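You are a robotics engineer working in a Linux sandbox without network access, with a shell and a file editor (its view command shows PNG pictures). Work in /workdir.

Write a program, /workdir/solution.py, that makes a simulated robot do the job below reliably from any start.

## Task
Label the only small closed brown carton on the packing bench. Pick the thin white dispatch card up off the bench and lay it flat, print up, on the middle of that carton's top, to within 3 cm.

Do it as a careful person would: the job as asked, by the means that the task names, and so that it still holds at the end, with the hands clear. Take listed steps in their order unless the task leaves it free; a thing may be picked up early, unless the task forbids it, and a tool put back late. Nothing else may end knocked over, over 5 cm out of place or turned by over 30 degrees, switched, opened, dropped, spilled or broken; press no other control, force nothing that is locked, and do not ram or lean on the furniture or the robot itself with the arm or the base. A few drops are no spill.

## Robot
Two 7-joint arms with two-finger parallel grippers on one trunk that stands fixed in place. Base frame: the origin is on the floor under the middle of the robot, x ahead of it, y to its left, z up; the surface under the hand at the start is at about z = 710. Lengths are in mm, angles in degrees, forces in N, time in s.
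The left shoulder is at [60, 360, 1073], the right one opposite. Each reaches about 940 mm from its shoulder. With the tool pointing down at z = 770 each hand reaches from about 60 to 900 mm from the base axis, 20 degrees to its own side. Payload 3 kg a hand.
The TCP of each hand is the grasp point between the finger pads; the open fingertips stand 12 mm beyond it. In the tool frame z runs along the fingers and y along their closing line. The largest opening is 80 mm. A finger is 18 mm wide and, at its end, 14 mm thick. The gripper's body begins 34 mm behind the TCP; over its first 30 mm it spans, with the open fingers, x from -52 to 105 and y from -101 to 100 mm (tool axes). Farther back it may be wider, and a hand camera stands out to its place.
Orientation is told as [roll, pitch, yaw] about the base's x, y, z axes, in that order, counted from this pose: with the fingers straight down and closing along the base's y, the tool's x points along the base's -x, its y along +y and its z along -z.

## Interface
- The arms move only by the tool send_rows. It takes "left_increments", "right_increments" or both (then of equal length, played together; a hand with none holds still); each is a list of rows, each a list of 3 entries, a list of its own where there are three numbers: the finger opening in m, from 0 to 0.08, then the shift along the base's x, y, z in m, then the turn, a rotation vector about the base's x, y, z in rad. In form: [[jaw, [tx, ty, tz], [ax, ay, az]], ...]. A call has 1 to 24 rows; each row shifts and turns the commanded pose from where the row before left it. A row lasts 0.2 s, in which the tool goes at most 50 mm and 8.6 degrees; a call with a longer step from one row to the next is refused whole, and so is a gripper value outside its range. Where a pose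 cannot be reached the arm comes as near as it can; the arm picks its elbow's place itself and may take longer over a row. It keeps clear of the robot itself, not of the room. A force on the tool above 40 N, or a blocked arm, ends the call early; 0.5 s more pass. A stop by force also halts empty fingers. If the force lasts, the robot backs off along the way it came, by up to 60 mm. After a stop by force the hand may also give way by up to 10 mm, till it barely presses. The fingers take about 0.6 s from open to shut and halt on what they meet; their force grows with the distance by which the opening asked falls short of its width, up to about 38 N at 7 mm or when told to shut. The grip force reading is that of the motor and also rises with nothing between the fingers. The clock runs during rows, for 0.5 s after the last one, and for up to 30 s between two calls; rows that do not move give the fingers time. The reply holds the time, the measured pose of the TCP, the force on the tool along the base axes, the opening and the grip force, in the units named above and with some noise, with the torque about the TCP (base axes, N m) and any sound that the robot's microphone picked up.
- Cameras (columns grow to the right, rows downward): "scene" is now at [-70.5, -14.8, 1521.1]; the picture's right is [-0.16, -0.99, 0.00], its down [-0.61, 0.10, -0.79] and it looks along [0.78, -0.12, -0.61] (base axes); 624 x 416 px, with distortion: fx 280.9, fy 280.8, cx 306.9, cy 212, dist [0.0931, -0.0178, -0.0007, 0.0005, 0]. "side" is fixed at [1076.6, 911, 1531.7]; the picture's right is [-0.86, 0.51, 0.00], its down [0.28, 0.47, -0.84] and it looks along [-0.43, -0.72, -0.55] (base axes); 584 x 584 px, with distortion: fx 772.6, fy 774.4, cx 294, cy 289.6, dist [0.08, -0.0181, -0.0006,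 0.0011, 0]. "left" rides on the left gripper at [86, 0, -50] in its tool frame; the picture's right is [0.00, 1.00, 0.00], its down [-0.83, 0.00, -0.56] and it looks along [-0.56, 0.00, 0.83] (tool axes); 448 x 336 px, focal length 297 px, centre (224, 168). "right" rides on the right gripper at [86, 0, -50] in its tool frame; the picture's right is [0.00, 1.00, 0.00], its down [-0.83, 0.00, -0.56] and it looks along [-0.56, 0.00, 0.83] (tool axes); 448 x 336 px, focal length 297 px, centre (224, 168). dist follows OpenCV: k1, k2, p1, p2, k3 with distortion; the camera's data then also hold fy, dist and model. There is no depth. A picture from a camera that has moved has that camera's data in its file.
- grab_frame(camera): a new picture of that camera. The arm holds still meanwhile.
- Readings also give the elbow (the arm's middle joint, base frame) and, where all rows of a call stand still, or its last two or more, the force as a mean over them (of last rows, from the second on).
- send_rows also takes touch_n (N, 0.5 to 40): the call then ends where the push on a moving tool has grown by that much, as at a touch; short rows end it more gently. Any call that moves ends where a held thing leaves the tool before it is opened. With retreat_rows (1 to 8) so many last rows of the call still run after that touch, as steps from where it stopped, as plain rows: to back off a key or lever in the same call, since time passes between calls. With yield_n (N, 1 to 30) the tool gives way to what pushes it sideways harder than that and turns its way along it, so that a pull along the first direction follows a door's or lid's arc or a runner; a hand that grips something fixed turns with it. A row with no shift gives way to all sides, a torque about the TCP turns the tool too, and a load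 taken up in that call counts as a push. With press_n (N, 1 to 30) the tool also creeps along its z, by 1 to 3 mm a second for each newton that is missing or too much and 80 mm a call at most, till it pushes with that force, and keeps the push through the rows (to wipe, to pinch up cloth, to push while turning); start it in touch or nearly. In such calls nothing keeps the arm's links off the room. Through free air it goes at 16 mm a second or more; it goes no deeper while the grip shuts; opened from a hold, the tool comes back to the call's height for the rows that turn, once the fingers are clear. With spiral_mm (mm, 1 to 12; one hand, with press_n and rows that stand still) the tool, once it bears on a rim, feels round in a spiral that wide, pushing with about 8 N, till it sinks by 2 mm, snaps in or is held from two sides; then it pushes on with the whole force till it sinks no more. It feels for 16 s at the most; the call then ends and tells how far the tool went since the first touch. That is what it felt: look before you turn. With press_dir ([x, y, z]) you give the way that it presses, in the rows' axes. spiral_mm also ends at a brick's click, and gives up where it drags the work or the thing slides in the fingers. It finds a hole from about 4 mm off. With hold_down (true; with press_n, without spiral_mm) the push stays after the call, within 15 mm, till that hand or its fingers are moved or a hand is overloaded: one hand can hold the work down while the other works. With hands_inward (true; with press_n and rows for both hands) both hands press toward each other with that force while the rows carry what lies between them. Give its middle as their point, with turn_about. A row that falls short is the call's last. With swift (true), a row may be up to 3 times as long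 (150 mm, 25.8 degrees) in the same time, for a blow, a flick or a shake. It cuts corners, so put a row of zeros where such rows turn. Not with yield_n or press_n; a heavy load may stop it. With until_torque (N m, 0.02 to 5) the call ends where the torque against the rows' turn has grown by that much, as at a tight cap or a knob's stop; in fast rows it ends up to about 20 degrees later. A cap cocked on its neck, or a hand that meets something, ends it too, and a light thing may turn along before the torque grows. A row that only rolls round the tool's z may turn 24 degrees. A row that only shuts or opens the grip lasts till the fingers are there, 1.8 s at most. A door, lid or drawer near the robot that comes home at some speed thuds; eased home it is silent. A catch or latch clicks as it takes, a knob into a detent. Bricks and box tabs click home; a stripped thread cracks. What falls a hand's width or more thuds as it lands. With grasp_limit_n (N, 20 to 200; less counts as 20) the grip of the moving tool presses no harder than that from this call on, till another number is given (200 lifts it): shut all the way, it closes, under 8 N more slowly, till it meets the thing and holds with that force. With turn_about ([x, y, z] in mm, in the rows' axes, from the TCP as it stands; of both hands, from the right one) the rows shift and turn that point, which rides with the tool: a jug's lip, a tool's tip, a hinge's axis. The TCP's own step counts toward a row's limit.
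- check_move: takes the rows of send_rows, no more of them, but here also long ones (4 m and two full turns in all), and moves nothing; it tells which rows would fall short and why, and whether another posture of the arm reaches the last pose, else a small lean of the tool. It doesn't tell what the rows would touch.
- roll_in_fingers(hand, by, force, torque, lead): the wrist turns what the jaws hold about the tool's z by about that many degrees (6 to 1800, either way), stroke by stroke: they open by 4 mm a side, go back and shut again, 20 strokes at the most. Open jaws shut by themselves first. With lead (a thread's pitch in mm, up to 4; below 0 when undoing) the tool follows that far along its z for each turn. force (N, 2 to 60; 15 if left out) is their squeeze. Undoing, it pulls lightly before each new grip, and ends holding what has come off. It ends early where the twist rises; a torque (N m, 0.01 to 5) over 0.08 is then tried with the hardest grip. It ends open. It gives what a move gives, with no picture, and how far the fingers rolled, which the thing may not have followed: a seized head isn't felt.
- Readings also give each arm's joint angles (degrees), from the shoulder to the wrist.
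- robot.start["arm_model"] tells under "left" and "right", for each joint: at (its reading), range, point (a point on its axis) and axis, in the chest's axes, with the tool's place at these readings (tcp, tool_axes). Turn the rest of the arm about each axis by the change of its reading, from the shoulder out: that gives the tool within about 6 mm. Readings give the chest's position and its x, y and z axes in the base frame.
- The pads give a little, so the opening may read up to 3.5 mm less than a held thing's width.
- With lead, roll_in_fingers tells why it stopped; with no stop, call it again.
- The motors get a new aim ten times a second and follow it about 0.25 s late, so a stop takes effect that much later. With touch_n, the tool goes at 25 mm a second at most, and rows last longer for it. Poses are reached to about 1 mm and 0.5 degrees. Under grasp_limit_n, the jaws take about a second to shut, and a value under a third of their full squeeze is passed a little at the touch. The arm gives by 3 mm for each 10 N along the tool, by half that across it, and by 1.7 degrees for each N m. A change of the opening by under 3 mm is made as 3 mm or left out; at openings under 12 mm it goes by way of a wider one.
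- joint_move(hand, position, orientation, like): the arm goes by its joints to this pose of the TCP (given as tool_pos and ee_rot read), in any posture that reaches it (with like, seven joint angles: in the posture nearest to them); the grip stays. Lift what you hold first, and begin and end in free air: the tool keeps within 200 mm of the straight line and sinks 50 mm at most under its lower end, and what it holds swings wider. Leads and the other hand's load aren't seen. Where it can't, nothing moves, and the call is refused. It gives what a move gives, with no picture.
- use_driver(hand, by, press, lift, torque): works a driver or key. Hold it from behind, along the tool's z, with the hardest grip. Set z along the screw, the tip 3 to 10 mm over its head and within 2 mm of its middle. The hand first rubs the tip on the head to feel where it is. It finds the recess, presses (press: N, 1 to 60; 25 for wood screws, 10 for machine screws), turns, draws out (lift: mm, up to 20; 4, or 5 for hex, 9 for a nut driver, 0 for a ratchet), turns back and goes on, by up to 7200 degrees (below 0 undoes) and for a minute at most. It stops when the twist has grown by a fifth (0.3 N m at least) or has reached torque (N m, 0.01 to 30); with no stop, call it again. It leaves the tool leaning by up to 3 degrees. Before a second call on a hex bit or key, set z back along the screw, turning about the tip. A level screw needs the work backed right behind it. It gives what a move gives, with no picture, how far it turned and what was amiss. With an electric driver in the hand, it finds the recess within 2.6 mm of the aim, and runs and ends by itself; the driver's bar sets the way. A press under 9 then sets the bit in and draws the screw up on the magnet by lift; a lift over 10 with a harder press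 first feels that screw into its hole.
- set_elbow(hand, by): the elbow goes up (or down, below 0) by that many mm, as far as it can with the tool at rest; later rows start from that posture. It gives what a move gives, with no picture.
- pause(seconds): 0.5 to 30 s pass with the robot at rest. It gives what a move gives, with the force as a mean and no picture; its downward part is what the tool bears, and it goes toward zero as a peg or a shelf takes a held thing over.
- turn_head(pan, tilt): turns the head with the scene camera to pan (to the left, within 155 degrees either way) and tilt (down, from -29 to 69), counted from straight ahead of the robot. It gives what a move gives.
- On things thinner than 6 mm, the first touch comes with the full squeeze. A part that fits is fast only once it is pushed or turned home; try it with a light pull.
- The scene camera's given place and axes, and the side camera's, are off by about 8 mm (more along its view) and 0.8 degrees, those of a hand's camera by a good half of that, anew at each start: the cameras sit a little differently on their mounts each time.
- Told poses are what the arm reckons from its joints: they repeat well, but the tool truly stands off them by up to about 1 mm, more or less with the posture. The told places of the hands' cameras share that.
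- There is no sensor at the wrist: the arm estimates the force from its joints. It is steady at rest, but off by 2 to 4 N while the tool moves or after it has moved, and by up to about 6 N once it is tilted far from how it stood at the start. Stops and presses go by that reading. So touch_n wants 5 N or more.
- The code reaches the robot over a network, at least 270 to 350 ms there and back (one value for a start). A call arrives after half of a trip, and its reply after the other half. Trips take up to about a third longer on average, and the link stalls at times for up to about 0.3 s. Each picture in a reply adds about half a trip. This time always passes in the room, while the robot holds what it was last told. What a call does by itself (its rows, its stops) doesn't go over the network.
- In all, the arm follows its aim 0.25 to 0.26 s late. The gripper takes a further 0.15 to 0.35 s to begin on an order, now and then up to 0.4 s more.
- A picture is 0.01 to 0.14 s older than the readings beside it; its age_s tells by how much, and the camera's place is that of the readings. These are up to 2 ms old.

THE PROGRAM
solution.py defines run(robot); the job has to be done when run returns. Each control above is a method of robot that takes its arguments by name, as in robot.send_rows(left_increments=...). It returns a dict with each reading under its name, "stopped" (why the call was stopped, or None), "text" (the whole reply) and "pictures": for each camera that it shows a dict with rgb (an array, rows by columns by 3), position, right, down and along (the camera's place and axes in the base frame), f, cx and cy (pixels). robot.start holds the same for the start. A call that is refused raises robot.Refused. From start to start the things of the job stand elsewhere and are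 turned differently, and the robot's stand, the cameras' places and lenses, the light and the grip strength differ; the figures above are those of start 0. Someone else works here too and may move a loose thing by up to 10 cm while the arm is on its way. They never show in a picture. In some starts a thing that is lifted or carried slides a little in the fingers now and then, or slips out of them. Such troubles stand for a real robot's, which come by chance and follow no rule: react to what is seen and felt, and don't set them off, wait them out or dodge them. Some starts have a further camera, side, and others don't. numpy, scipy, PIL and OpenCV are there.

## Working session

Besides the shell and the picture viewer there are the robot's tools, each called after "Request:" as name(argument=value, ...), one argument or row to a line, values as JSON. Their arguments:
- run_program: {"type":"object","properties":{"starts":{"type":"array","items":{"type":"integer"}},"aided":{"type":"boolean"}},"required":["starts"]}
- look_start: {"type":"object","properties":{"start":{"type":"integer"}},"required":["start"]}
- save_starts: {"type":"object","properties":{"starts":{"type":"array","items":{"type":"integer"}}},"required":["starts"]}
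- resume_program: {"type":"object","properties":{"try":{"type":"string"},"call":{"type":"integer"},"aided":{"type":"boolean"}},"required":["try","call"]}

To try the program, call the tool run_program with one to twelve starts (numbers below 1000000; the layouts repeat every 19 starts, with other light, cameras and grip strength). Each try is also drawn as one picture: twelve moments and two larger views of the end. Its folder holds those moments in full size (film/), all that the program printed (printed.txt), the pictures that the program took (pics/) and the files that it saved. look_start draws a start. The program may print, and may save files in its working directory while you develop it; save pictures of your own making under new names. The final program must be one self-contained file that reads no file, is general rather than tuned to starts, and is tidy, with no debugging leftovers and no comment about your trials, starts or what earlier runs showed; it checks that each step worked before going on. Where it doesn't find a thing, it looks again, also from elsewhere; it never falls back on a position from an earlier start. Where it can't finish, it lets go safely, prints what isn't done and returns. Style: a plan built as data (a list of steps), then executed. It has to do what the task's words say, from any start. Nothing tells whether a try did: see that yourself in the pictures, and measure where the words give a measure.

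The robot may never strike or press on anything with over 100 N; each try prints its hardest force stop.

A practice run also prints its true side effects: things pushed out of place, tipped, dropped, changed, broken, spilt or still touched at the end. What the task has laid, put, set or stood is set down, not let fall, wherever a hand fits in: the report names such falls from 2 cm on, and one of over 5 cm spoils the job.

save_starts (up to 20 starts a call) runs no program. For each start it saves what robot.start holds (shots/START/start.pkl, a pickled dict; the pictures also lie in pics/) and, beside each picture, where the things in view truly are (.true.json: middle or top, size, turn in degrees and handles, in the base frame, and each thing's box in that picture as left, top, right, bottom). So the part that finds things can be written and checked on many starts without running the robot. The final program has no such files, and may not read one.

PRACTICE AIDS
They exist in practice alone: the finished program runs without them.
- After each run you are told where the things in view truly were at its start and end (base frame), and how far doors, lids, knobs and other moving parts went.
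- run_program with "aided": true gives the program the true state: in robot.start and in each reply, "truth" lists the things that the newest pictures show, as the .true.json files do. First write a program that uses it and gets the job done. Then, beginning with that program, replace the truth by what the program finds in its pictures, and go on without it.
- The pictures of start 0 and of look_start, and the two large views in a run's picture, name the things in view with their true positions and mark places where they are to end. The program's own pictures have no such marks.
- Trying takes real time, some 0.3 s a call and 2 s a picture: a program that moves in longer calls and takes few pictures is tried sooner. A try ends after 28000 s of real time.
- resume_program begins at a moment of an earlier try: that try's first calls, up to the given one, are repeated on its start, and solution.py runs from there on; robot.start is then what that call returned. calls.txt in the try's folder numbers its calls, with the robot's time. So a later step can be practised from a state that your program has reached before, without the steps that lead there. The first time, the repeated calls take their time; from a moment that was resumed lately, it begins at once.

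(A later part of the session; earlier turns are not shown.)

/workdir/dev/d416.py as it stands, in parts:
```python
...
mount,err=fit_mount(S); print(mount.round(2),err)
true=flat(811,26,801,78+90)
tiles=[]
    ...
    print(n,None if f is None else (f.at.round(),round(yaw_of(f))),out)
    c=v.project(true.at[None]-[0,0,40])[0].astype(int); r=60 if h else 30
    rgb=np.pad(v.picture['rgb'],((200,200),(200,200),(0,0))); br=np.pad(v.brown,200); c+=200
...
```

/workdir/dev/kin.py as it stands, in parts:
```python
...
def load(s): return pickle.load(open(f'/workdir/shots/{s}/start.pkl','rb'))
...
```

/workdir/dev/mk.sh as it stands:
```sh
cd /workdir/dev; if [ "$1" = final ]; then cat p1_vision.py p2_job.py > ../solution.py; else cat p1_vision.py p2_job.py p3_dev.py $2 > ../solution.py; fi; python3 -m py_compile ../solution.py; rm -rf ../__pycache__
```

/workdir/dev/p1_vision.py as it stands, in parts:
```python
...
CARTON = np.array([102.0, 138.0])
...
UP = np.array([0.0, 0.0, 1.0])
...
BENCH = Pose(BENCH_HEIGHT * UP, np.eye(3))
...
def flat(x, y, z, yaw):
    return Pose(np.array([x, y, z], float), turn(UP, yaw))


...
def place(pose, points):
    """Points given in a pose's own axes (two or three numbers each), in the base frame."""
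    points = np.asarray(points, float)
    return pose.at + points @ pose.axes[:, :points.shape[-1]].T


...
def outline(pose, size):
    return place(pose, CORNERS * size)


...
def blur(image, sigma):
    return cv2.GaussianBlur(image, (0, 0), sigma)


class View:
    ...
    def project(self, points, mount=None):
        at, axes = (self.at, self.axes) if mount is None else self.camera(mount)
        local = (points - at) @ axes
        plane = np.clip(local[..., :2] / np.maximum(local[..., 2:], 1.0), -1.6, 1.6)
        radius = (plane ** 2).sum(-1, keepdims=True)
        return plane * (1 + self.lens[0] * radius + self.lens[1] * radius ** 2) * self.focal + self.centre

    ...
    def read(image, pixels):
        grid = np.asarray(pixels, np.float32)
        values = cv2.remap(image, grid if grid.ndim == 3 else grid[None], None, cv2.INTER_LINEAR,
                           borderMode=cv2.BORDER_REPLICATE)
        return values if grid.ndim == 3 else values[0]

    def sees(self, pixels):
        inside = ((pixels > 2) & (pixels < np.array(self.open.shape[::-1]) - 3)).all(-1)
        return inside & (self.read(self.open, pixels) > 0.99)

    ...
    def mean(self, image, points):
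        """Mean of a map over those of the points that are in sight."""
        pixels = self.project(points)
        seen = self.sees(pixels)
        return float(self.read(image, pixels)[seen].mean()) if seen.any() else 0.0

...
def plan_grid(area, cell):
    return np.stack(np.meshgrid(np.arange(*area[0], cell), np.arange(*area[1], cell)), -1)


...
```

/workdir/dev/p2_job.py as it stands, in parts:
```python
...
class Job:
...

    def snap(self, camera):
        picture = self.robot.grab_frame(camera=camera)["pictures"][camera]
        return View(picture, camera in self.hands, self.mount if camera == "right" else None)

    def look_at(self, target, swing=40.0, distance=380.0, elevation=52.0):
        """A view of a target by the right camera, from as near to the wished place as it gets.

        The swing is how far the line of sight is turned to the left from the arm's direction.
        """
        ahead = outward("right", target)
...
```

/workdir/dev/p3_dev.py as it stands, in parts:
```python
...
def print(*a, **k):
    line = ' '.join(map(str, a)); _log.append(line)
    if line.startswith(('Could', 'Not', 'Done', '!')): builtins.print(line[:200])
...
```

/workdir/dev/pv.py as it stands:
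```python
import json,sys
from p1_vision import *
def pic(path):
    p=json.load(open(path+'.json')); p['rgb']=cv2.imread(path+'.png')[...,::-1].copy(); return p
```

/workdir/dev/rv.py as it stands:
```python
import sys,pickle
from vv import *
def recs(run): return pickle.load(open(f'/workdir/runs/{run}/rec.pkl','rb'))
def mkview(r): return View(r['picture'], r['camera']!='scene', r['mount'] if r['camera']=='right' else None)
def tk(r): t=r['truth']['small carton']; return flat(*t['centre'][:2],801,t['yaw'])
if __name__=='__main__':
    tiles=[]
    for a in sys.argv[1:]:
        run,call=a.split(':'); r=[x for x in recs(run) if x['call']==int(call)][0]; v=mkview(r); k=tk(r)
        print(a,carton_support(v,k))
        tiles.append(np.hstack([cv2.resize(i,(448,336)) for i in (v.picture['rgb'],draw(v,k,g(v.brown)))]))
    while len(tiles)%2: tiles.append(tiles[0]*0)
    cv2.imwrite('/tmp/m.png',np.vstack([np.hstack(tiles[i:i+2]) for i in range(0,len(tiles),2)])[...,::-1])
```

```bash
cd /workdir/dev; cat > survey.py <<'E'
import glob,cv2,numpy as np,os,pickle,sys
from collections import defaultdict
S=defaultdict(list)
for d in sorted(glob.glob('/workdir/shots/*'),key=lambda s:int(s.split('/')[-1])):
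    st=pickle.load(open(d+'/start.pkl','rb'))
    for cam in ('scene','right','left','side'):
        if cam not in st['pictures']:
            if cam!='side': print('missing',d,cam)
            continue
        p=st['pictures'][cam]; im=np.asarray(p['rgb']).astype(np.float32); g=im.mean(2)
        hp=g-cv2.GaussianBlur(g,(0,0),1)
        lo=cv2.GaussianBlur(g,(0,0),2)-cv2.GaussianBlur(g,(0,0),4)
        mid=cv2.GaussianBlur(g,(0,0),.7)-cv2.GaussianBlur(g,(0,0),1.4)
        m=im.reshape(-1,3).mean(0)
        S[cam].append((int(d.split('/')[-1]),g.mean(),np.percentile(g,1),np.percentile(g,99),(im>=254).any(2).mean(),np.median(abs(hp)),mid.std()/lo.std(),np.log(m[0]/m[1]),np.log(m[2]/m[1]),p['f'],p.get('age_s',0),im.shape[1]))
names='mean p1 p99 sat noise sharp r/g b/g f age w'.split()
for cam,L in S.items():
    A=np.array(L); print(cam,len(A))
    for i,n in enumerate(names):
        o=np.argsort(A[:,i+1]); print('  %-6s'%n,'lo',[(int(A[k,0]),round(float(A[k,i+1]),2)) for k in o[:4]],'med',np.median(A[:,i+1]).round(2),'hi',[(int(A[k,0]),round(float(A[k,i+1]),2)) for k in o[-4:]])
E
python survey.py
```

```text
scene 138
  mean   lo [(7, 79.1), (4, 80.4), (1033, 82.66), (1067, 83.92)] med 101.05 hi [(25, 128.42), (1069, 129.12), (1054, 130.92), (13, 141.64)]
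  p1     lo [(5, 1.67), (21, 1.67), (1085, 1.67), (1092, 1.67)] med 4.0 hi [(1087, 16.33), (1053, 17.67), (1046, 18.0), (1042, 21.33)]
  p99    lo [(4, 180.67), (0, 192.0), (1082, 194.0), (7, 195.0)] med 235.5 hi [(1016, 255.0), (14, 255.0), (25, 255.0), (9, 255.0)]
  sat    lo [(0, 0.0), (4, 0.0), (7, 0.0), (10, 0.0)] med 0.0 hi [(3, 0.05), (25, 0.07), (1069, 0.07), (13, 0.07)]
  noise  lo [(1028, 0.6), (1009, 0.61), (1046, 0.64), (1036, 0.64)] med 0.98 hi [(1072, 1.57), (1023, 1.59), (1061, 1.61), (1013, 1.65)]
  sharp  lo [(1016, 0.53), (1, 0.53), (35, 0.53), (32, 0.54)] med 0.6 hi [(1098, 0.69), (1074, 0.7), (1022, 0.7), (14, 0.71)]
  r/g    lo [(1011, -0.11), (1008, -0.1), (1020, -0.09), (1045, -0.08)] med -0.03 hi [(18, 0.04), (1079, 0.05), (1052, 0.07), (1015, 0.09)]
  b/g    lo [(1084, -0.21), (37, -0.19), (1038, -0.16), (1052, -0.15)] med -0.07 hi [(1058, 0.01), (1049, 0.02), (1097, 0.03), (1071, 0.06)]
  f      lo [(1087, 223.7), (1097, 223.8), (1058, 224.4), (1048, 224.4)] med 267.8 hi [(1082, 315.5), (1013, 315.9), (1, 316.6), (1066, 318.1)]
  age    lo [(1038, 0.01), (1017, 0.01), (1073, 0.01), (1055, 0.02)] med 0.04 hi [(16, 0.13), (1001, 0.13), (17, 0.14), (1091, 0.14)]
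  w      lo [(0, 624.0), (1, 624.0), (2, 624.0), (3, 624.0)] med 624.0 hi [(1096, 624.0), (1097, 624.0), (1098, 624.0), (1099, 624.0)]
right 138
  mean   lo [(1086, 65.89), (1016, 70.73), (1000, 76.25), (14, 79.05)] med 96.69 hi [(1063, 136.35), (1026, 137.13), (1050, 140.44), (1048, 149.12)]
  p1     lo [(1000, 0.67), (1086, 0.67), (1016, 1.0), (14, 1.0)] med 8.33 hi [(18, 19.0), (1048, 19.0), (1098, 19.33), (1063, 19.67)]
  p99    lo [(1086, 119.33), (1016, 125.67), (1000, 134.67), (1055, 136.67)] med 182.17 hi [(1063, 243.67), (25, 246.33), (18, 247.33), (1048, 252.33)]
  sat    lo [(1, 0.0), (2, 0.0), (3, 0.0), (4, 0.0)] med 0.0 hi [(25, 0.01), (1048, 0.03), (1063, 0.03), (18, 0.04)]
  noise  lo [(1055, 0.46), (28, 0.48), (1036, 0.49), (1064, 0.5)] med 0.97 hi [(15, 1.61), (1006, 1.62), (1048, 1.63), (23, 1.64)]
  sharp  lo [(1075, 0.44), (21, 0.45), (1055, 0.47), (18, 0.49)] med 0.71 hi [(30, 1.01), (1041, 1.03), (5, 1.03), (1010, 1.13)]
  r/g    lo [(1064, -0.13), (21, -0.13), (1097, -0.12), (1075, -0.1)] med 0.04 hi [(1079, 0.17), (1063, 0.19), (1091, 0.22), (1052, 0.27)]
  b/g    lo [(1052, -0.66), (1012, -0.61), (1018, -0.61), (1079, -0.57)] med -0.33 hi [(28, -0.02), (1064, -0.02), (21, 0.01), (1097, 0.07)]
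  f      lo [(0, 296.7), (1, 296.7), (2, 296.7), (3, 296.7)] med 296.7 hi [(1096, 296.7), (1097, 296.7), (1098, 296.7), (1099, 296.7)]
  age    lo [(1009, 0.01), (1033, 0.02), (1088, 0.02), (1099, 0.02)] med 0.04 hi [(26, 0.12), (1022, 0.13), (1015, 0.13), (1004, 0.13)]
  w      lo [(0, 448.0), (1, 448.0), (2, 448.0), (3, 448.0)] med 448.0 hi [(1096, 448.0), (1097, 448.0), (1098, 448.0), (1099, 448.0)]
left 138
  mean   lo [(1067, 62.98), (1034, 75.15), (1016, 82.72), (1025, 84.95)] med 99.98 hi [(1087, 129.48), (1023, 131.27), (1046, 131.88), (1069, 140.65)]
  p1     lo [(1067, 5.0), (1016, 5.67), (1034, 6.67), (1070, 7.67)] med 12.0 hi [(1065, 20.33), (1046, 21.33), (1069, 22.0), (3, 22.67)]
  p99    lo [(1067, 109.33), (1034, 126.67), (1016, 132.0), (1025, 132.0)] med 161.83 hi [(1023, 218.67), (1069, 226.33), (1071, 232.67), (1087, 237.67)]
  sat    lo [(1, 0.0), (2, 0.0), (3, 0.0), (4, 0.0)] med 0.0 hi [(1004, 0.0), (1071, 0.0), (1023, 0.03), (1069, 0.04)]
  noise  lo [(1038, 0.56), (1014, 0.57), (1091, 0.6), (1073, 0.62)] med 1.06 hi [(1048, 1.69), (17, 1.72), (1060, 1.73), (1017, 1.8)]
  sharp  lo [(1002, 0.46), (1080, 0.46), (1032, 0.48), (1091, 0.48)] med 0.66 hi [(1010, 0.85), (1011, 0.86), (1070, 0.91), (23, 0.96)]
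  r/g    lo [(1048, 0.02), (1014, 0.02), (1009, 0.03), (29, 0.03)] med 0.1 hi [(1035, 0.2), (25, 0.21), (1083, 0.21), (37, 0.23)]
  b/g    lo [(37, -0.7), (1010, -0.65), (1067, -0.63), (1084, -0.62)] med -0.49 hi [(1066, -0.33), (1071, -0.3), (1006, -0.3), (29, -0.29)]
  f      lo [(0, 296.7), (1, 296.7), (2, 296.7), (3, 296.7)] med 296.7 hi [(1096, 296.7), (1097, 296.7), (1098, 296.7), (1099, 296.7)]
  age    lo [(30, 0.02), (1003, 0.02), (1011, 0.02), (1096, 0.02)] med 0.04 hi [(1004, 0.13), (17, 0.13), (1050, 0.13), (1060, 0.13)]
  w      lo [(0, 448.0), (1, 448.0), (2, 448.0), (3, 448.0)] med 448.0 hi [(1096, 448.0), (1097, 448.0), (1098, 448.0), (1099, 448.0)]
side 138
  mean   lo [(1003, 74.41), (1030, 78.11), (1012, 78.9), (24, 79.73)] med 98.64 hi [(1071, 121.84), (1002, 122.2), (1098, 127.9), (1097, 135.24)]
  p1     lo [(1017, 0.67), (1062, 0.67), (37, 1.0), (24, 1.0)] med 4.17 hi [(1071, 12.67), (1063, 13.0), (3, 13.33), (1042, 14.0)]
  p99    lo [(1053, 157.0), (1003, 163.0), (1026, 166.67), (1013, 170.0)] med 203.17 hi [(1046, 253.67), (1048, 254.0), (1086, 254.33), (1007, 255.0)]
  sat    lo [(1, 0.0), (2, 0.0), (5, 0.0), (9, 0.0)] med 0.0 hi [(1086, 0.02), (1046, 0.02), (3, 0.02), (1007, 0.03)]
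  noise  lo [(18, 0.48), (13, 0.54), (1095, 0.55), (1079, 0.56)] med 0.9 hi [(1045, 1.41), (1067, 1.49), (1075, 1.49), (1097, 1.64)]
  sharp  lo [(1050, 0.54), (1096, 0.55), (1055, 0.55), (1018, 0.55)] med 0.63 hi [(1067, 0.73), (1038, 0.73), (5, 0.73), (1057, 0.74)]
  r/g    lo [(1044, -0.12), (1058, -0.08), (1078, -0.08), (17, -0.04)] med 0.03 hi [(1041, 0.11), (3, 0.12), (1079, 0.18), (1004, 0.19)]
  b/g    lo [(1041, -0.44), (1040, -0.44), (1090, -0.4), (4, -0.4)] med -0.26 hi [(1044, -0.14), (1036, -0.14), (18, -0.12), (1024, -0.1)]
  f      lo [(1075, 445.8), (33, 452.1), (1097, 452.3), (21, 458.9)] med 645.7 hi [(1054, 772.6), (1090, 772.6), (1091, 772.6), (1099, 772.6)]
  age    lo [(13, 0.02), (11, 0.02), (1062, 0.02), (1, 0.02)] med 0.07 hi [(1001, 0.13), (16, 0.13), (1056, 0.13), (1000, 0.13)]
  w      lo [(0, 584.0), (1, 584.0), (2, 584.0), (3, 584.0)] med 584.0 hi [(1096, 584.0), (1097, 584.0), (1098, 584.0), (1099, 584.0)]
```

Request:
save_starts(
  starts=[416,2001,2002,2003,2004,2005,2006,2007,2008,2009,2010,2011,2012,2013,2014,2015,2016,2017,2018,2019],
)

```text
shots/416: start.pkl, pics/000_scene.true.json, pics/000_right.true.json, pics/000_left.true.json, pics/000_side.true.json
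shots/2001: start.pkl, pics/000_scene.true.json, pics/000_right.true.json, pics/000_left.true.json, pics/000_side.true.json
shots/2002: start.pkl, pics/000_scene.true.json, pics/000_right.true.json, pics/000_left.true.json, pics/000_side.true.json
shots/2003: start.pkl, pics/000_scene.true.json, pics/000_right.true.json, pics/000_left.true.json, pics/000_side.true.json
shots/2004: start.pkl, pics/000_scene.true.json, pics/000_right.true.json, pics/000_left.true.json, pics/000_side.true.json
shots/2005: start.pkl, pics/000_scene.true.json, pics/000_right.true.json, pics/000_left.true.json, pics/000_side.true.json
shots/2006: start.pkl, pics/000_scene.true.json, pics/000_right.true.json, pics/000_left.true.json, pics/000_side.true.json
shots/2007: start.pkl, pics/000_scene.true.json, pics/000_right.true.json, pics/000_left.true.json, pics/000_side.true.json
shots/2008: start.pkl, pics/000_scene.true.json, pics/000_right.true.json, pics/000_left.true.json, pics/000_side.true.json
shots/2009: start.pkl, pics/000_scene.true.json, pics/000_right.true.json, pics/000_left.true.json, pics/000_side.true.json
shots/2010: start.pkl, pics/000_scene.true.json, pics/000_right.true.json, pics/000_left.true.json, pics/000_side.true.json
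shots/2011: start.pkl, pics/000_scene.true.json, pics/000_right.true.json, pics/000_left.true.json, pics/000_side.true.json
shots/2012: start.pkl, pics/000_scene.true.json, pics/000_right.true.json, pics/000_left.true.json, pics/000_side.true.json
shots/2013: start.pkl, pics/000_scene.true.json, pics/000_right.true.json, pics/000_left.true.json, pics/000_side.true.json
shots/2014: start.pkl, pics/000_scene.true.json, pics/000_right.true.json, pics/000_left.true.json, pics/000_side.true.json
shots/2015: start.pkl, pics/000_scene.true.json, pics/000_right.true.json, pics/000_left.true.json, pics/000_side.true.json
shots/2016: start.pkl, pics/000_scene.true.json, pics/000_right.true.json, pics/000_left.true.json, pics/000_side.true.json
shots/2017: start.pkl, pics/000_scene.true.json, pics/000_right.true.json, pics/000_left.true.json, pics/000_side.true.json
shots/2018: start.pkl, pics/000_scene.true.json, pics/000_right.true.json, pics/000_left.true.json, pics/000_side.true.json
shots/2019: start.pkl, pics/000_scene.true.json, pics/000_right.true.json, pics/000_left.true.json, pics/000_side.true.json
```

```bash
cd /workdir/dev; python survey.py | grep -E "^[a-z]|mean|sat|noise|sharp"; python - <<'E'
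import cv2,numpy as np
a=[cv2.imread('/workdir/shots/416/pics/000_right.png')]+[cv2.imread(f'/workdir/runs/032_start416/pics/{n}_right.png') for n in('000','010','027','032','053')]
t=[np.clip(x*(100/x.mean()),0,255).astype(np.uint8) for x in a]
cv2.imwrite('/tmp/d.png',np.vstack([np.hstack(t[:3]),np.hstack(t[3:])]))
print([x.mean() for x in a])
E
```

```text
scene 158
  mean   lo [(2016, 68.32), (7, 79.1), (4, 80.4), (1033, 82.66)] med 101.05 hi [(25, 128.42), (1069, 129.12), (1054, 130.92), (13, 141.64)]
  sat    lo [(0, 0.0), (4, 0.0), (7, 0.0), (10, 0.0)] med 0.0 hi [(3, 0.05), (25, 0.07), (1069, 0.07), (13, 0.07)]
  noise  lo [(2011, 0.58), (2001, 0.6), (1028, 0.6), (1009, 0.61)] med 0.98 hi [(1072, 1.57), (1023, 1.59), (1061, 1.61), (1013, 1.65)]
  sharp  lo [(1016, 0.53), (1, 0.53), (35, 0.53), (32, 0.54)] med 0.6 hi [(1098, 0.69), (1074, 0.7), (1022, 0.7), (14, 0.71)]
right 158
  mean   lo [(416, 7.02), (1086, 65.89), (1016, 70.73), (1000, 76.25)] med 96.45 hi [(2006, 136.84), (1026, 137.13), (1050, 140.44), (1048, 149.12)]
  sat    lo [(1, 0.0), (2, 0.0), (3, 0.0), (4, 0.0)] med 0.0 hi [(25, 0.01), (1048, 0.03), (1063, 0.03), (18, 0.04)]
  noise  lo [(416, 0.43), (1055, 0.46), (28, 0.48), (1036, 0.49)] med 0.98 hi [(15, 1.61), (1006, 1.62), (1048, 1.63), (23, 1.64)]
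  sharp  lo [(1075, 0.44), (21, 0.45), (1055, 0.47), (18, 0.49)] med 0.71 hi [(1041, 1.03), (5, 1.03), (1010, 1.13), (416, 1.14)]
left 158
  mean   lo [(1067, 62.98), (1034, 75.15), (1016, 82.72), (2003, 83.55)] med 100.37 hi [(1087, 129.48), (1023, 131.27), (1046, 131.88), (1069, 140.65)]
  sat    lo [(1, 0.0), (2, 0.0), (3, 0.0), (4, 0.0)] med 0.0 hi [(1004, 0.0), (1071, 0.0), (1023, 0.03), (1069, 0.04)]
  noise  lo [(1038, 0.56), (1014, 0.57), (1091, 0.6), (2003, 0.61)] med 1.07 hi [(1048, 1.69), (17, 1.72), (1060, 1.73), (1017, 1.8)]
  sharp  lo [(1002, 0.46), (1080, 0.46), (1032, 0.48), (1091, 0.48)] med 0.66 hi [(1011, 0.86), (1070, 0.91), (23, 0.96), (2018, 0.98)]
side 158
  mean   lo [(2018, 68.74), (2019, 69.18), (1003, 74.41), (1030, 78.11)] med 98.35 hi [(1002, 122.2), (1098, 127.9), (2009, 132.92), (1097, 135.24)]
  sat    lo [(1, 0.0), (2, 0.0), (5, 0.0), (9, 0.0)] med 0.0 hi [(1086, 0.02), (1046, 0.02), (3, 0.02), (1007, 0.03)]
  noise  lo [(18, 0.48), (416, 0.53), (13, 0.54), (1095, 0.55)] med 0.91 hi [(2009, 1.43), (1067, 1.49), (1075, 1.49), (1097, 1.64)]
  sharp  lo [(1050, 0.54), (416, 0.55), (1096, 0.55), (1055, 0.55)] med 0.63 hi [(1067, 0.73), (1038, 0.73), (5, 0.73), (1057, 0.74)]
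[np.float64(7.021889615221088), np.float64(7.021889615221088), np.float64(9.080611802012472), np.float64(9.726341057256235), np.float64(8.908025970804989), np.float64(8.429014314058957)]
```

View /tmp/d.png

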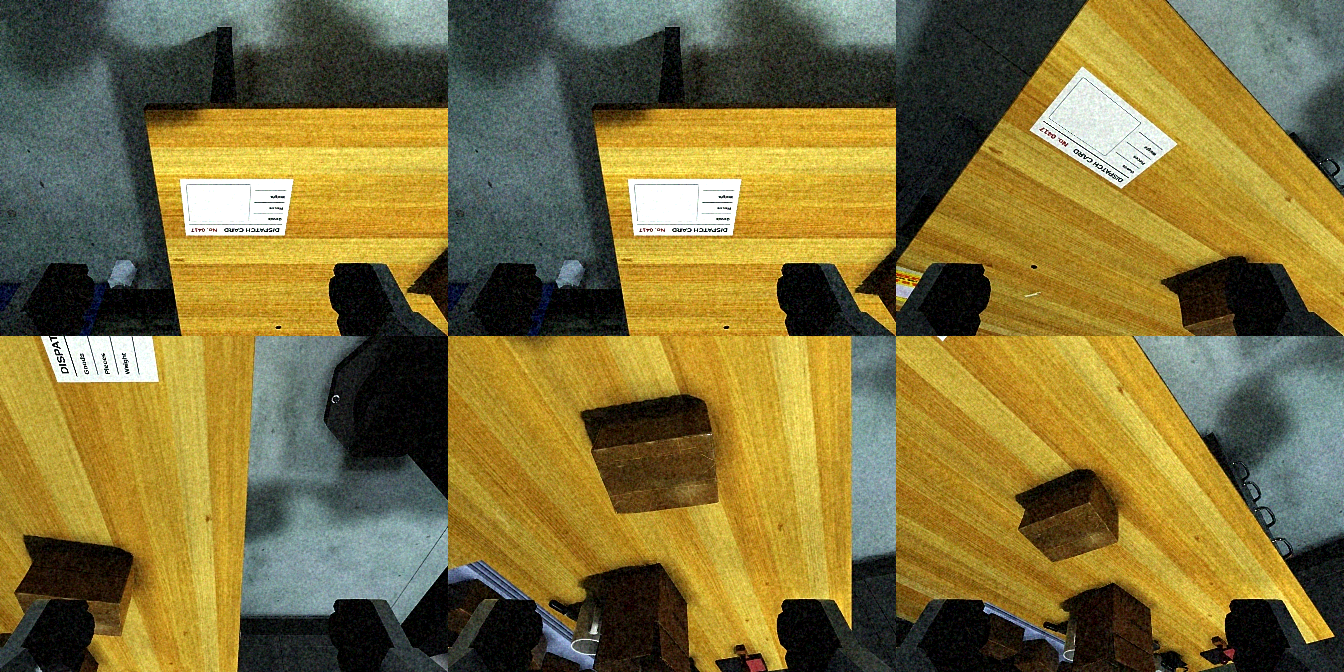

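```bash
cd /workdir/dev; cat evk.py | head -40; cat evm.py | head -40; grep -n "class View" -A 36 p1_vision.py | head -60; nproc
```

```text
from col import *
import sys
def hide_hand(v,r):
    L=Pose(*r['left']); t=r['truth']['dispatch card']
    h=L.axes[:,2]*[1,1,0]; h=h/np.linalg.norm(h) if t['tilt'] else heading(0)
    card=Pose(np.array(t['centre'],float),turn(np.cross(UP,h),t['tilt'])@turn(UP,t['yaw']+90))
    v.hide(outline(card,CARD+8))
    if t['centre'][2]>805: v.hide(place(L,[[x,y,z] for x in(-45,45) for y in(-104,104) for z in(-PALM,-200)])); v.hide(place(L,[[x,y,z] for x in(-12,12) for y in(-28,28) for z in(-PALM,12)]))
if __name__=='__main__':
  rng=np.random.default_rng(1); res={}
  for r in allrecs():
    if 'small carton' not in r['truth']: continue
    v=mkview(r);k=tk(r); st=r['step'].split()[0]
    if r['camera']=='scene':
        if st!='gauge': continue
        kind='scene'; area=WORK_AREA
    elif r['camera']=='right' and r['mount'] is not None and np.linalg.norm(v.project(k.at[None])[0]-v.centre)<110 and st in('find','carry','lay','check'):
        kind=st; area=around(k.at+rng.uniform(-60,60,3),130)
        if r['truth']['dispatch card']['centre'][2]>790: hide_hand(v,r); kind+='H'
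    else: continue
    f=find_carton(v,area)
    e=(999,0,0,carton_support(v,k)) if f is None else (gap(f.at,k.at),wrap(yaw_of(f)-yaw_of(k),180),carton_support(v,f),carton_support(v,k))
    res.setdefault(kind,[]).append((*e,r['run'],r['call']))
  for kind,L in res.items():
    a=np.array([l[:4] for l in L]); ok=a[:,0]<999
    print(kind,len(L),'none',(~ok).sum(),'err',np.percentile(a[ok,0],[50,90,100]).round(1),'yaw',np.percentile(abs(a[ok,1]),[50,90,100]).round(1),'sup',np.percentile(a[ok,2],[0,10,50]).round(2))
    print('    ',[f'{l[4]}:{l[5]} {l[0]:.0f} {l[1]:.0f} {l[3]:.2f}' for l in L if l[0]>(60 if kind=='scene' else 7) or abs(l[1])>10][:14])
from evh import *
import sys
R=allrecs(sys.argv[1:] or ('020','021','022')); U=[];T=[]
for r in R:
    if 'dispatch card' not in r['truth']: continue
    t=r['truth']['dispatch card']; v=mkview(r); c=flat(*t['centre'],t['yaw']+90); L=Pose(*r['left'])
    if r['step'].startswith('take') and t['centre'][2]<715 and r['camera']=='right' and L.at[2]<760:
        f=fit_card(v,c); st,seen=card_steps(v,f,v.light[...,2],1.5); T.append((round(card_support(v,f),2),round(gap(f.at,c.at),1),((st>.08)&seen).mean(1).round(2).tolist(),r['run'],r['call']))
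    if r['step'].startswith('slide') and v.at[2]<860:
        U.append((round(v.mean(v.warm,place(c,lattice(CARD-14,16))),3),r['camera'],r['run'],r['call']))
print(len(T),sorted(T)[:5],max(x[1] for x in T)); print(len(U),sorted(U)[::-1][:10])
147:class View:
148-    """A picture with its camera, and the colour maps that the finders work on."""
149-
150-    def __init__(self, picture, on_hand, mount=None):
151-        self.picture = picture
152-        self.fits_distance = on_hand and mount is None
153-        self.at, self.axes = self.camera(np.zeros(6) if mount is None else mount)
154-        self.focal = np.array([picture["f"], picture.get("fy", picture["f"])])
155-        self.centre = np.array([picture["cx"], picture["cy"]])
156-        self.lens = np.asarray(picture.get("dist", np.zeros(5)), float)
157-        rgb = np.asarray(picture["rgb"], np.float32) + 4
158-        self.open = np.ones(rgb.shape[:2], np.float32)
159-        if on_hand:
160-            rows, columns = np.indices(rgb.shape[:2])
161-            self.open[(rows - self.centre[1] > 0.22 * self.focal[1])
162-                      & (abs(columns - self.centre[0]) > 0.3 * self.focal[0])] = 0
163-
164-        self.light = np.log(blur(rgb, 0.8))
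165-        soft = np.log(blur(rgb, 1.3))
166-        red, yellow = soft[..., 0] - soft[..., 1], soft[..., 1] - soft[..., 2]
167-        coloured = (yellow > 0.3) & (red > -0.05) & (soft[..., 1] > np.log(50))
168-        if coloured.sum() < 500:
169-            coloured = yellow >= np.percentile(yellow, 95)
170-        # From here on, colours are counted from that of the bench's wood.
171-        red, yellow, green, blue = (channel - np.median(channel[coloured])
172-                                    for channel in (red, yellow, soft[..., 1], soft[..., 2]))
173-        self.warm = np.clip((yellow + 0.42) / 0.15, 0, 1) * np.clip((red + 0.13) / 0.05, 0, 1)
174-        self.paper = (1 - self.warm) * np.clip((blue + 0.7) / 0.3, 0, 1)
175-        # Grain and shade shift the wood's red and yellow together; cardboard is redder than that.
176-        redder = blur(red - 0.3 * yellow - 0.015 * green, 1.0)
177-        self.brown = self.warm * np.clip((redder - 0.015) / 0.035, 0, 1)
178-        self.wood = self.warm - self.brown
179-
180-    def camera(self, mount):
181-        """The camera's place and axes, corrected by a shift and a turn in its own axes."""
182-        axes = np.column_stack([self.picture[name] for name in ("right", "down", "along")])
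183-        return (np.asarray(self.picture["position"], float) + axes @ mount[:3],
2
```

```bash
cd /workdir/dev; python - <<'E'
import cv2,numpy as np,glob
t=[]
for s,c in ((1048,'right'),(18,'right'),(1063,'right'),(1052,'right'),(1086,'right'),(1097,'right')):
    t.append(cv2.imread(f'/workdir/shots/{s}/pics/000_{c}.png'))
cv2.imwrite('/tmp/d.png',np.vstack([np.hstack(t[:3]),np.hstack(t[3:])]))
# p90 of green in all program pictures
from collections import defaultdict
S=defaultdict(list)
for d in sorted(glob.glob('/workdir/runs/0[23]*')):
    if '416' in d: continue
    for p in glob.glob(d+'/pics/*.png'):
        S[p.split('_')[-1]].append(np.percentile(cv2.imread(p)[...,1],[50,90,95]))
for k,v in S.items(): print(k,len(v),np.percentile(v,[0,1,5,50,95,100],axis=0).T.round())
E
```

```text
right.png 2600 [[ 47.  56.  68. 112. 148. 189.]
 [ 64.  95. 113. 141. 178. 218.]
 [ 81. 115. 124. 156. 199. 254.]]
scene.png 476 [[ 76.  77.  86.  98. 123. 148.]
 [135. 137. 152. 174. 212. 252.]
 [156. 159. 173. 199. 239. 255.]]
left.png 123 [[ 59.  85. 107. 124. 160. 220.]
 [127. 131. 136. 158. 193. 251.]
 [133. 139. 145. 163. 200. 255.]]
side.png 115 [[ 80.  86.  87. 112. 144. 164.]
 [119. 119. 142. 157. 191. 211.]
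 [124. 124. 150. 166. 199. 229.]]
```

View /tmp/d.png

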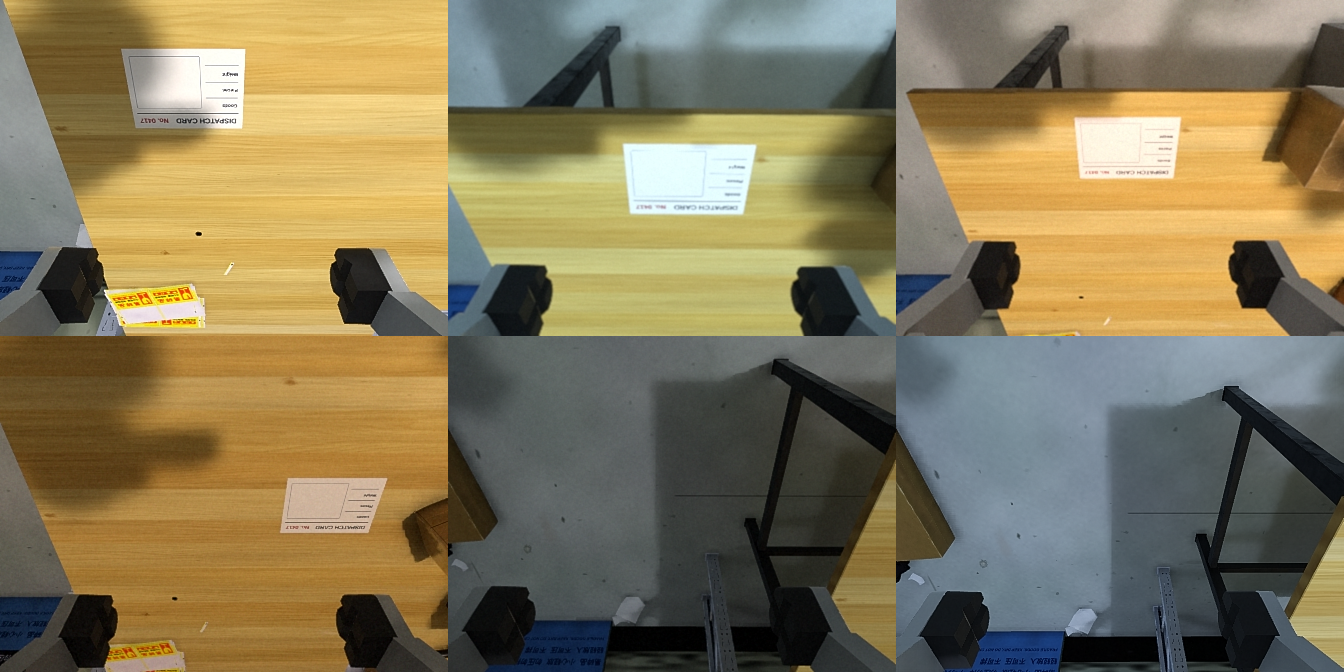

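```bash
cd /workdir/dev; cp /workdir/solution.py final_v2.py; python - <<'E'
s=open('p1_vision.py').read()
s=s.replace('''class View:
    """A picture with''','''def brighten(rgb):
    """A dim picture as a longer exposure would have shown it."""
    levels = np.linspace(0, 1, 256)
    light = np.where(levels > 0.04, ((levels + 0.055) / 1.055) ** 2.4, levels / 12.92)
    taken = np.interp(rgb / 255, levels, light)
    gain = max(1.0, 0.2 / max(np.percentile(taken[..., 1], 95), 1e-4))
    return np.interp(gain * taken, light, 255 * levels).astype(np.float32)


class View:
    """A picture with''')
s=s.replace('rgb = np.asarray(picture["rgb"], np.float32) + 4','rgb = np.asarray(picture["rgb"], np.float32)')
s=s.replace('''        self.light = np.log(blur(rgb, 0.8))
        soft = np.log(blur(rgb, 1.3))
''','''        self.light, soft = (np.log(brighten(blur(rgb, sigma)) + 4) for sigma in (0.8, 1.3))
''')
open('p1_vision.py','w').write(s)
E
sed -i 's/rgb=np.pad(v.picture\[.rgb.\]/rgb=np.pad(brighten(v.picture["rgb"]).astype(np.uint8)/; s/r=60 if h/r=100 if h/; s/true=flat(811,26,801,78+90)/true=flat(811,26,801,78)/' d416.py; python d416.py; cat col.py | head -40
```

```text
[ 6.33  0.06  6.47 -0.25 -0.39  0.11] 0.2139643745567133
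029_scene (array([809.,  45., 801.]), 82) [(19, 4, 0.99, 0.02), (20, -85, 0.66, 0.17)]
032_right (array([810.,  24., 801.]), 79) [(2, 1, 0.8, 0.12), (15, -67, 0.41, 0.12)]
036_right (array([810.,  25., 801.]), 78) [(1, 0, 0.72, 0.12), (14, -80, 0.48, 0.23)]
039_scene (array([798.,  47., 801.]), 81) [(25, 3, 0.99, 0.01), (37, 85, 0.65, 0.17)]
042_right (array([810.,  24., 801.]), 78) [(2, 0, 0.76, 0.08), (14, -47, 0.43, 0.14)]
046_right (array([809.,  26., 801.]), 79) [(2, 1, 0.8, 0.14), (16, -47, 0.47, 0.25)]
050_right (array([806.,  17., 801.]), 84) [(10, 6, 0.65, 0.0), (3, -70, 0.54, 0.0)]
053_right (array([808.,  23., 801.]), 78) [(4, 0, 0.76, 0.09), (3, -70, 0.55, 0.14)]
057_right None [(5, 0, 0.57, 0.08), (17, 87, 0.32, 0.14)]
061_right (array([811.,  23., 801.]), 78) [(3, 0, 0.71, 0.13), (11, 63, 0.45, 0.14)]
import glob,pickle
from rv import *
def allrecs(pats=('017','020','021')):
    out=[]
    for p in pats:
        for f in sorted(glob.glob(f'/workdir/runs/{p}_start*/rec.pkl')):
            for r in pickle.load(open(f,'rb')): r['run']=f.split('/')[-2]; out.append(r)
    return out
def feats(v):
    rgb=np.asarray(v.picture['rgb'],np.float32)+4
    soft=np.log(blur(rgb,1.3)); red,yellow=soft[...,0]-soft[...,1],soft[...,1]-soft[...,2]
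    c=(yellow>0.3)&(red>-0.05)&(soft[...,1]>np.log(50))
    return np.dstack([red-np.median(red[c]),yellow-np.median(yellow[c]),soft[...,1]-np.median(soft[...,1][c])])
def hull(v,pts):
    m=np.zeros(v.open.shape,np.uint8); cv2.fillConvexPoly(m,cv2.convexHull(np.round(v.project(pts)).astype(np.int32)),1); return m>0
def box(k,size,h=91): t=outline(k,size); return np.vstack([t,t-h*UP])
if __name__=='__main__':
    R=allrecs(); X=[];Y=[];rng=np.random.default_rng(0)
    for r in R:
        if r['camera']!='right' or r['mount'] is None or not(r['step'].startswith(('find the carton','carry','lay'))): continue
        v=mkview(r); k=tk(r)
        if not v.sees(v.project(k.at[None]))[0]: continue
        F=feats(v); ok=(v.open>0)&(v.warm>0.5)
        if not r['step'].startswith('find'):
            L=Pose(*r['left']); ok&=~hull(v,place(L,[[x,y,z] for x in(-70,110) for y in(-110,110) for z in(-20,-260)]))
            t=r['truth']['dispatch card']; ok&=~hull(v,box(flat(*t['centre'][:2],t['centre'][2]+20,t['yaw']+90),CARD+14,40))
        top=hull(v,outline(k,CARTON-14)); ins=hull(v,box(k,CARTON-14,84))
        ring=hull(v,box(k,CARTON+170))&~hull(v,box(moved(k,3*UP),CARTON+10,97))&hull(v,np.array([[480,-400,710],[850,-400,710],[850,480,710],[480,480,710.]]))&(F[...,0]<0.15)
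        for m,y in((top,1),(ins&~top,2),(ring,0)):
            f=F[m&ok]
            if len(f)>200: X.append(f[rng.choice(len(f),600 if y==0 else 300)]); Y.append(np.full(len(X[-1]),y))
    X=np.vstack(X);Y=np.concatenate(Y); np.savez('/tmp/col.npz',X=X,Y=Y); print(np.bincount(Y))
    def plot(a,b,ra,rb):
        H=[np.histogram2d(b[Y==y],a[Y==y],400,[rb,ra])[0] for y in (1,0,2)]
        return np.dstack([np.clip(np.log1p(h)*70,0,255) for h in H]).astype(np.uint8)[::-1]
    cv2.imwrite('/tmp/m.png',np.hstack([plot(X[:,1],X[:,0],(-.4,.5),(-.1,.25)),plot(X[:,2],X[:,0],(-2,.5),(-.1,.25)),plot(X[:,2],X[:,1],(-2,.5),(-.4,.5))])[...,::-1])
```

View /tmp/d.png

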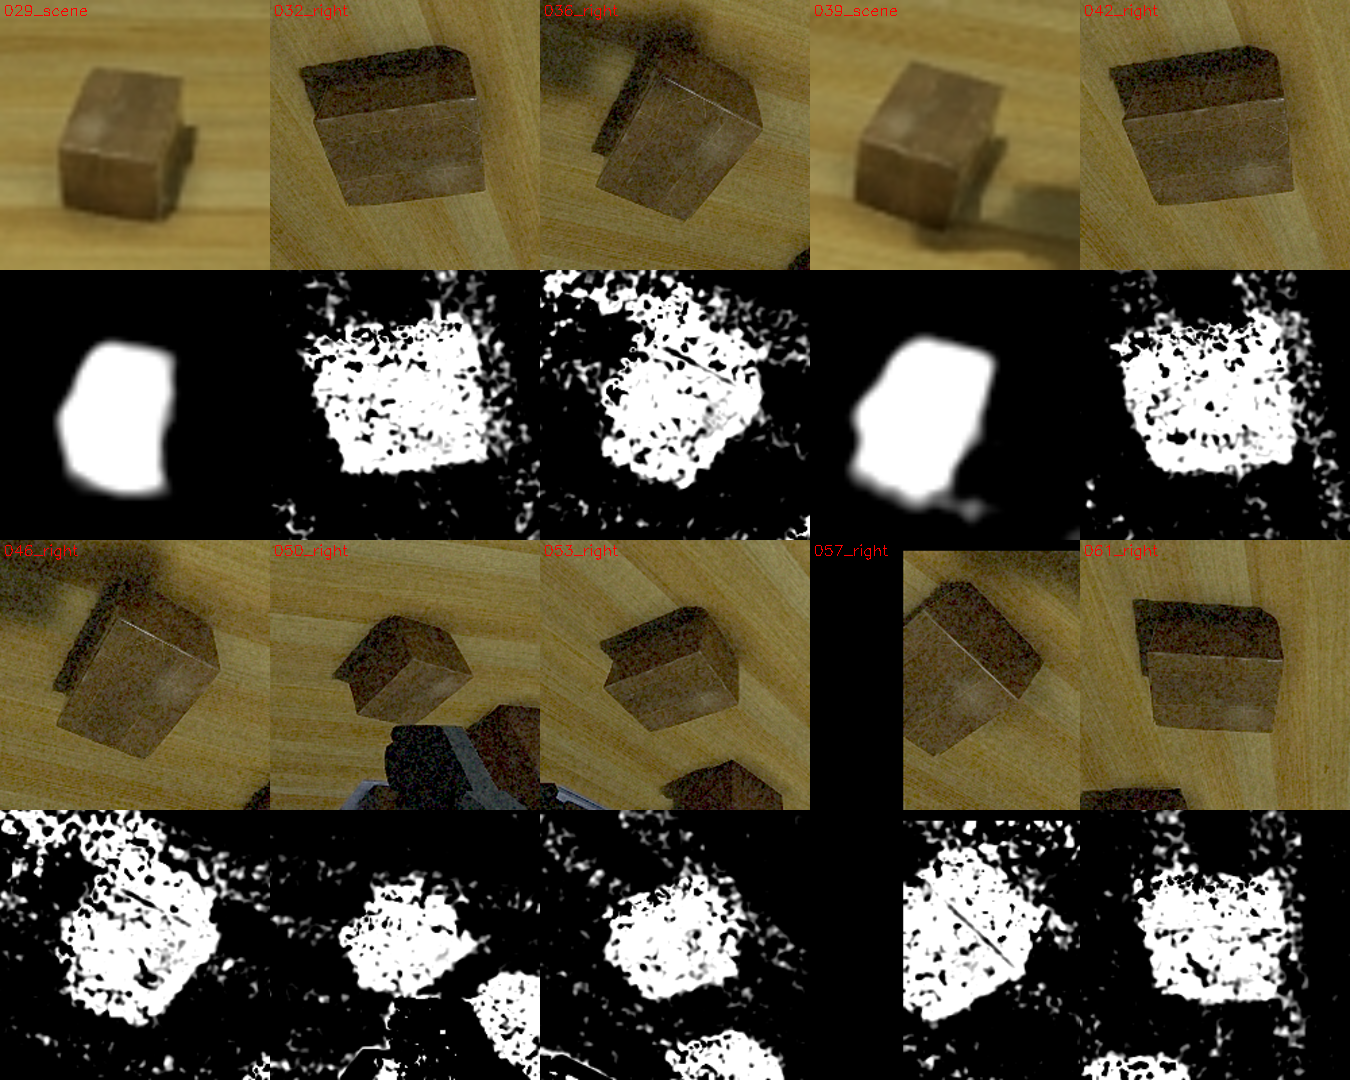

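```bash
cd /workdir/dev; python - <<'E'
from pv import *
import glob
np.set_printoptions(precision=3,suppress=True,linewidth=160)
def stat(files,k,label,conv):
    F=[]
    for f in files:
        v=View(pic(f[:-4]),True)
        g=plan_grid(((600,860),(-250,250)),3.).reshape(-1,2); P=place(BENCH,g); px=v.project(P)
        m=np.zeros(v.open.shape,np.uint8); t=outline(k,CARTON+20); cv2.fillConvexPoly(m,cv2.convexHull(np.round(v.project(np.vstack([t,t-95*UP]))).astype(np.int32)),1)
        rgb=blur(v.picture['rgb'].astype(np.float32),2.5)
        ok=v.sees(px[None])[0] if len(px)<32000 else None
        ok&=v.read(m.astype(np.float32),px)<.01
        F.append(v.read(rgb,px)[ok])
    F=np.vstack(F); F=F[(F[:,1]>1.3*F[:,2])]
    o=np.argsort(F[:,1]); F=F[o]; n=len(F)
    print(label)
    for a,b in((0,.005),(.005,.02),(.02,.05),(.05,.15),(.15,.5),(.5,.8),(.8,1)):
        m=np.median(F[int(a*n):int(b*n)],0); c=np.log(conv(m)+4); print('  ',m,np.array([c[0]-c[1],c[1]-c[2],c[1]]))
levels=np.linspace(0,1,256); light=np.where(levels > 0.04, ((levels + 0.055) / 1.055) ** 2.4, levels / 12.92)
D='/workdir/runs/032_start416/pics/'
stat([D+n+'_right.png' for n in('036','046','057','032','061')],flat(811,26,801,78),'dark',lambda m:np.interp(np.interp(m/255,levels,light)*33,light,255*levels))
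for r in glob.glob('/workdir/runs/02[34]_start*')+glob.glob('/workdir/runs/030_start*'):
    if int(r.split('start')[1])%19==416%19:
        stat(sorted(glob.glob(r+'/pics/*right.png'))[5:8],flat(811,26,801,78),r,lambda m:m)
a,b=[cv2.imread(D+n+'_right.png').astype(float) for n in('050','084')]
print(open(D+'050_right.json').read()[:60],open(D+'084_right.json').read()[:60],(a-b).std((0,1)))
E
```

```text
dark
   [2.576 1.714 0.535] [0.209 0.658 3.675]
   [3.131 2.15  0.623] [0.189 0.682 3.792]
   [3.536 2.618 0.778] [0.149 0.65  3.892]
   [4.603 3.541 1.103] [0.127 0.603 4.041]
   [14.552 10.789  2.688] [0.155 0.665 4.57 ]
   [16.57  13.463  3.802] [0.116 0.606 4.682]
   [18.85  15.786  5.712] [0.106 0.499 4.77 ]
/workdir/runs/024_start112
   [117.962 104.582  54.1  ] [0.116 0.625 4.688]
   [133.965 115.608  57.541] [0.143 0.665 4.784]
   [138.879 119.735  59.866] [0.144 0.661 4.818]
   [142.294 123.514  62.891] [0.137 0.645 4.848]
   [148.441 131.954  69.744] [0.114 0.612 4.912]
   [153.235 140.252  78.974] [0.086 0.553 4.972]
   [158.992 149.831  94.131] [0.058 0.45  5.036]
{"position": [360.8, -308.1, 1151.1], "right": [-0.167, 0.98 {"position": [360.5, -310.2, 1151.1], "right": [-0.1754, 0.9 [2.094 2.143 2.083]
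```

```bash
cd /workdir/dev; python - <<'E'
s=open('p2_job.py').read()
old='''    def snap(self, camera):
        picture = self.robot.grab_frame(camera=camera)["pictures"][camera]
        return View(picture, camera in self.hands, self.mount if camera == "right" else None)
'''
new='''    def snap(self, camera):
        """A new view; that of a dim camera is the mean of several pictures, which has less grain."""
        frames = []
        while len(frames) < 8 and sum(np.percentile(frame, 95) for frame in frames) < 90:
            picture = self.robot.grab_frame(camera=camera)["pictures"][camera]
            frames.append(picture["rgb"])
        picture = dict(picture, rgb=np.mean(frames, 0))
        return View(picture, camera in self.hands, self.mount if camera == "right" else None)
'''
assert old in s
open('p2_job.py','w').write(s.replace(old,new))
E
cat p3_dev.py; cat mg.py; sh mk.sh dev
```

```text
# ================= practice logging =================
import pickle, time, traceback
_run = run
import builtins
_log = []
def print(*a, **k):
    line = ' '.join(map(str, a)); _log.append(line)
    if line.startswith(('Could', 'Not', 'Done', '!')): builtins.print(line[:200])
class _Spy:
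    def __init__(s, r): s._r = r; s.truth = {}; s.t = 0; s.n = 0; s.last = {}; s.calls = 0
    def __getattr__(s, n):
        f = getattr(s._r, n)
        if n in ('start', 'Refused'): return f
        def g(**k):
            out = f(**k); s.calls += 1
            if 't' in out: s.t = out['t']; s.last = out
            if n == 'send_rows' and 'left_increments' in k and abs(Rotation.from_euler('xyz', out['left_ee_rot'], degrees=True).as_matrix()[2, 1]) > .3: print('   [left]', s.calls, out['left_tool_pos'], out['left_joint angles'], out['left_elbow'], out['left_contact_force'])
            if out.get('stopped'): print('   [stop]', s.calls, n, out['stopped'])
            tail = out['text'].split('head pan, tilt')[-1].split('\n')[1:]
            if n != 'check_move' and tail and not out.get('stopped'): print('   [text]', s.calls, tail)
            if n == 'check_move' and 'short' in out['text']: print('   [check]', s.calls, out['text'][:170])
            if n == 'grab_frame' and 'truth' in out:
                new = {t['name']: t for t in out['truth']}
                for name in ('dispatch card', 'small carton'):
                    a, b = s.truth.get(name), new.get(name)
                    if a and b and name == 'small carton' and (gap(a['centre'], b['centre']) > 1.5): print('   [CARTON MOVED]', s.calls, a['centre'], a['yaw'], b['centre'], b['yaw'])
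                s.truth.update(new)
            return out
        return g
def _err(p, t, card):
    if p is None: return 'None (true %s %s tilt %s)' % (t['centre'], t['yaw'], t['tilt']) if t else 'None'
    if not t: return str(p.at.round(0))
    return 'true %s %s tilt %s err %.1f %.1f %.1f yaw %.1f' % (t['centre'], t['yaw'], t['tilt'], *(p.at - t['centre'] - (0 if card else 46) * UP), wrap(yaw_of(p) - t['yaw'] - 90 * card, 180))
def run(robot):
    spy = _Spy(robot); rec = []; G = globals(); state = {}
    snap = Job.snap
    def snap2(job, camera):
        v = snap(job, camera); state['job'] = job
        if spy.truth: rec.append(dict(picture=v.picture, camera=camera, mount=job.mount, truth=dict(spy.truth), step=state.get('step'), left=tuple(job.left.pose), call=spy.calls))
        return v
    Job.snap = snap2
    fc, fk, fm, fe = find_card, find_carton, fit_mount, find_edge
    def find_card2(v, *a, **k):
        p = fc(v, *a, **k); print('   card', spy.calls, _err(p, spy.truth.get('dispatch card'), 1), '%.2f ink %.3f' % (card_support(v, p), ink(v, p)) if p else ''); return p
    def find_carton2(v, *a):
        p = fk(v, *a); print('   carton', spy.calls, _err(p, spy.truth.get('small carton'), 0), '%.2f' % carton_support(v, p) if p else ''); return p
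    def fit_mount2(*a):
        r = fm(*a); print('   mount', r[0].round(2), round(r[1], 2)); return r
    def find_edge2(*a):
        r = fe(*a); print('   edge', r and (r.at.round(1), round(bearing(r.inward), 1))); return r
    G.update(find_card=find_card2, find_carton=find_carton2, fit_mount=fit_mount2, find_edge=find_edge2)
    ca = changed_area
    def changed_area2(*a):
        r = ca(*a); print('   change', r); return r
    G.update(changed_area=changed_area2)
    cu = Job.card_is_under
    def cu2(job, h):
        r = cu(job, h); print('   under', h.side, r); return r
    Job.card_is_under = cu2
    sl = Job.slide
    def sl2(job, st):
        print('   stroke', st.side, st.shift.round(0), 'aim', (job.card.at + st.shift).round(0)); sl(job, st)
    Job.slide = sl2
    def logged(step):
        def act(job):
            state['step'] = step.aim; print('==', step.aim, 'call', spy.calls, 't', spy.t, 'cpu %.0f' % time.process_time()); step.action(job)
        return step._replace(action=act)
    PLAN[:] = [logged(s) for s in PLAN]
    try: _run(spy)
    except Exception: print('!' + traceback.format_exc()[-190:]); _log.append(traceback.format_exc())
    open('log.txt', 'w').write('\n'.join(_log) + '\n')
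    if rec: pickle.dump(rec, open('rec.pkl', 'wb'))
import glob,re,sys
for f in sorted(glob.glob(f'/workdir/runs/{sys.argv[1]}_start*/log.txt')):
    t=open(f).read()
    card=[float(x) for x in re.findall(r'   card .* yaw \S+ (\S+) ink',t)]; k=re.findall(r'   carton .* err (\S+) (\S+) \S+ yaw (\S+) (\S+)',t)
    ink=re.findall(r'ink (\S+)',t)
    print(f.split('/')[-2][4:],'card min',min(card),'None',len(re.findall(r'(card|carton) \d+ None|edge None',t)),'carton',k[-1:] ,'n',len(k),'ink',ink[-1],'mount',re.findall(r'mount .* (\S+)',t),'chg',max(map(float,re.findall(r'change (\S+)',t)),default=-1),'strokes',t.count('stroke '),'moved',t.count('False'),'!!' if re.search('Could|MOVED|stop\]|Trace',t) else '')
```

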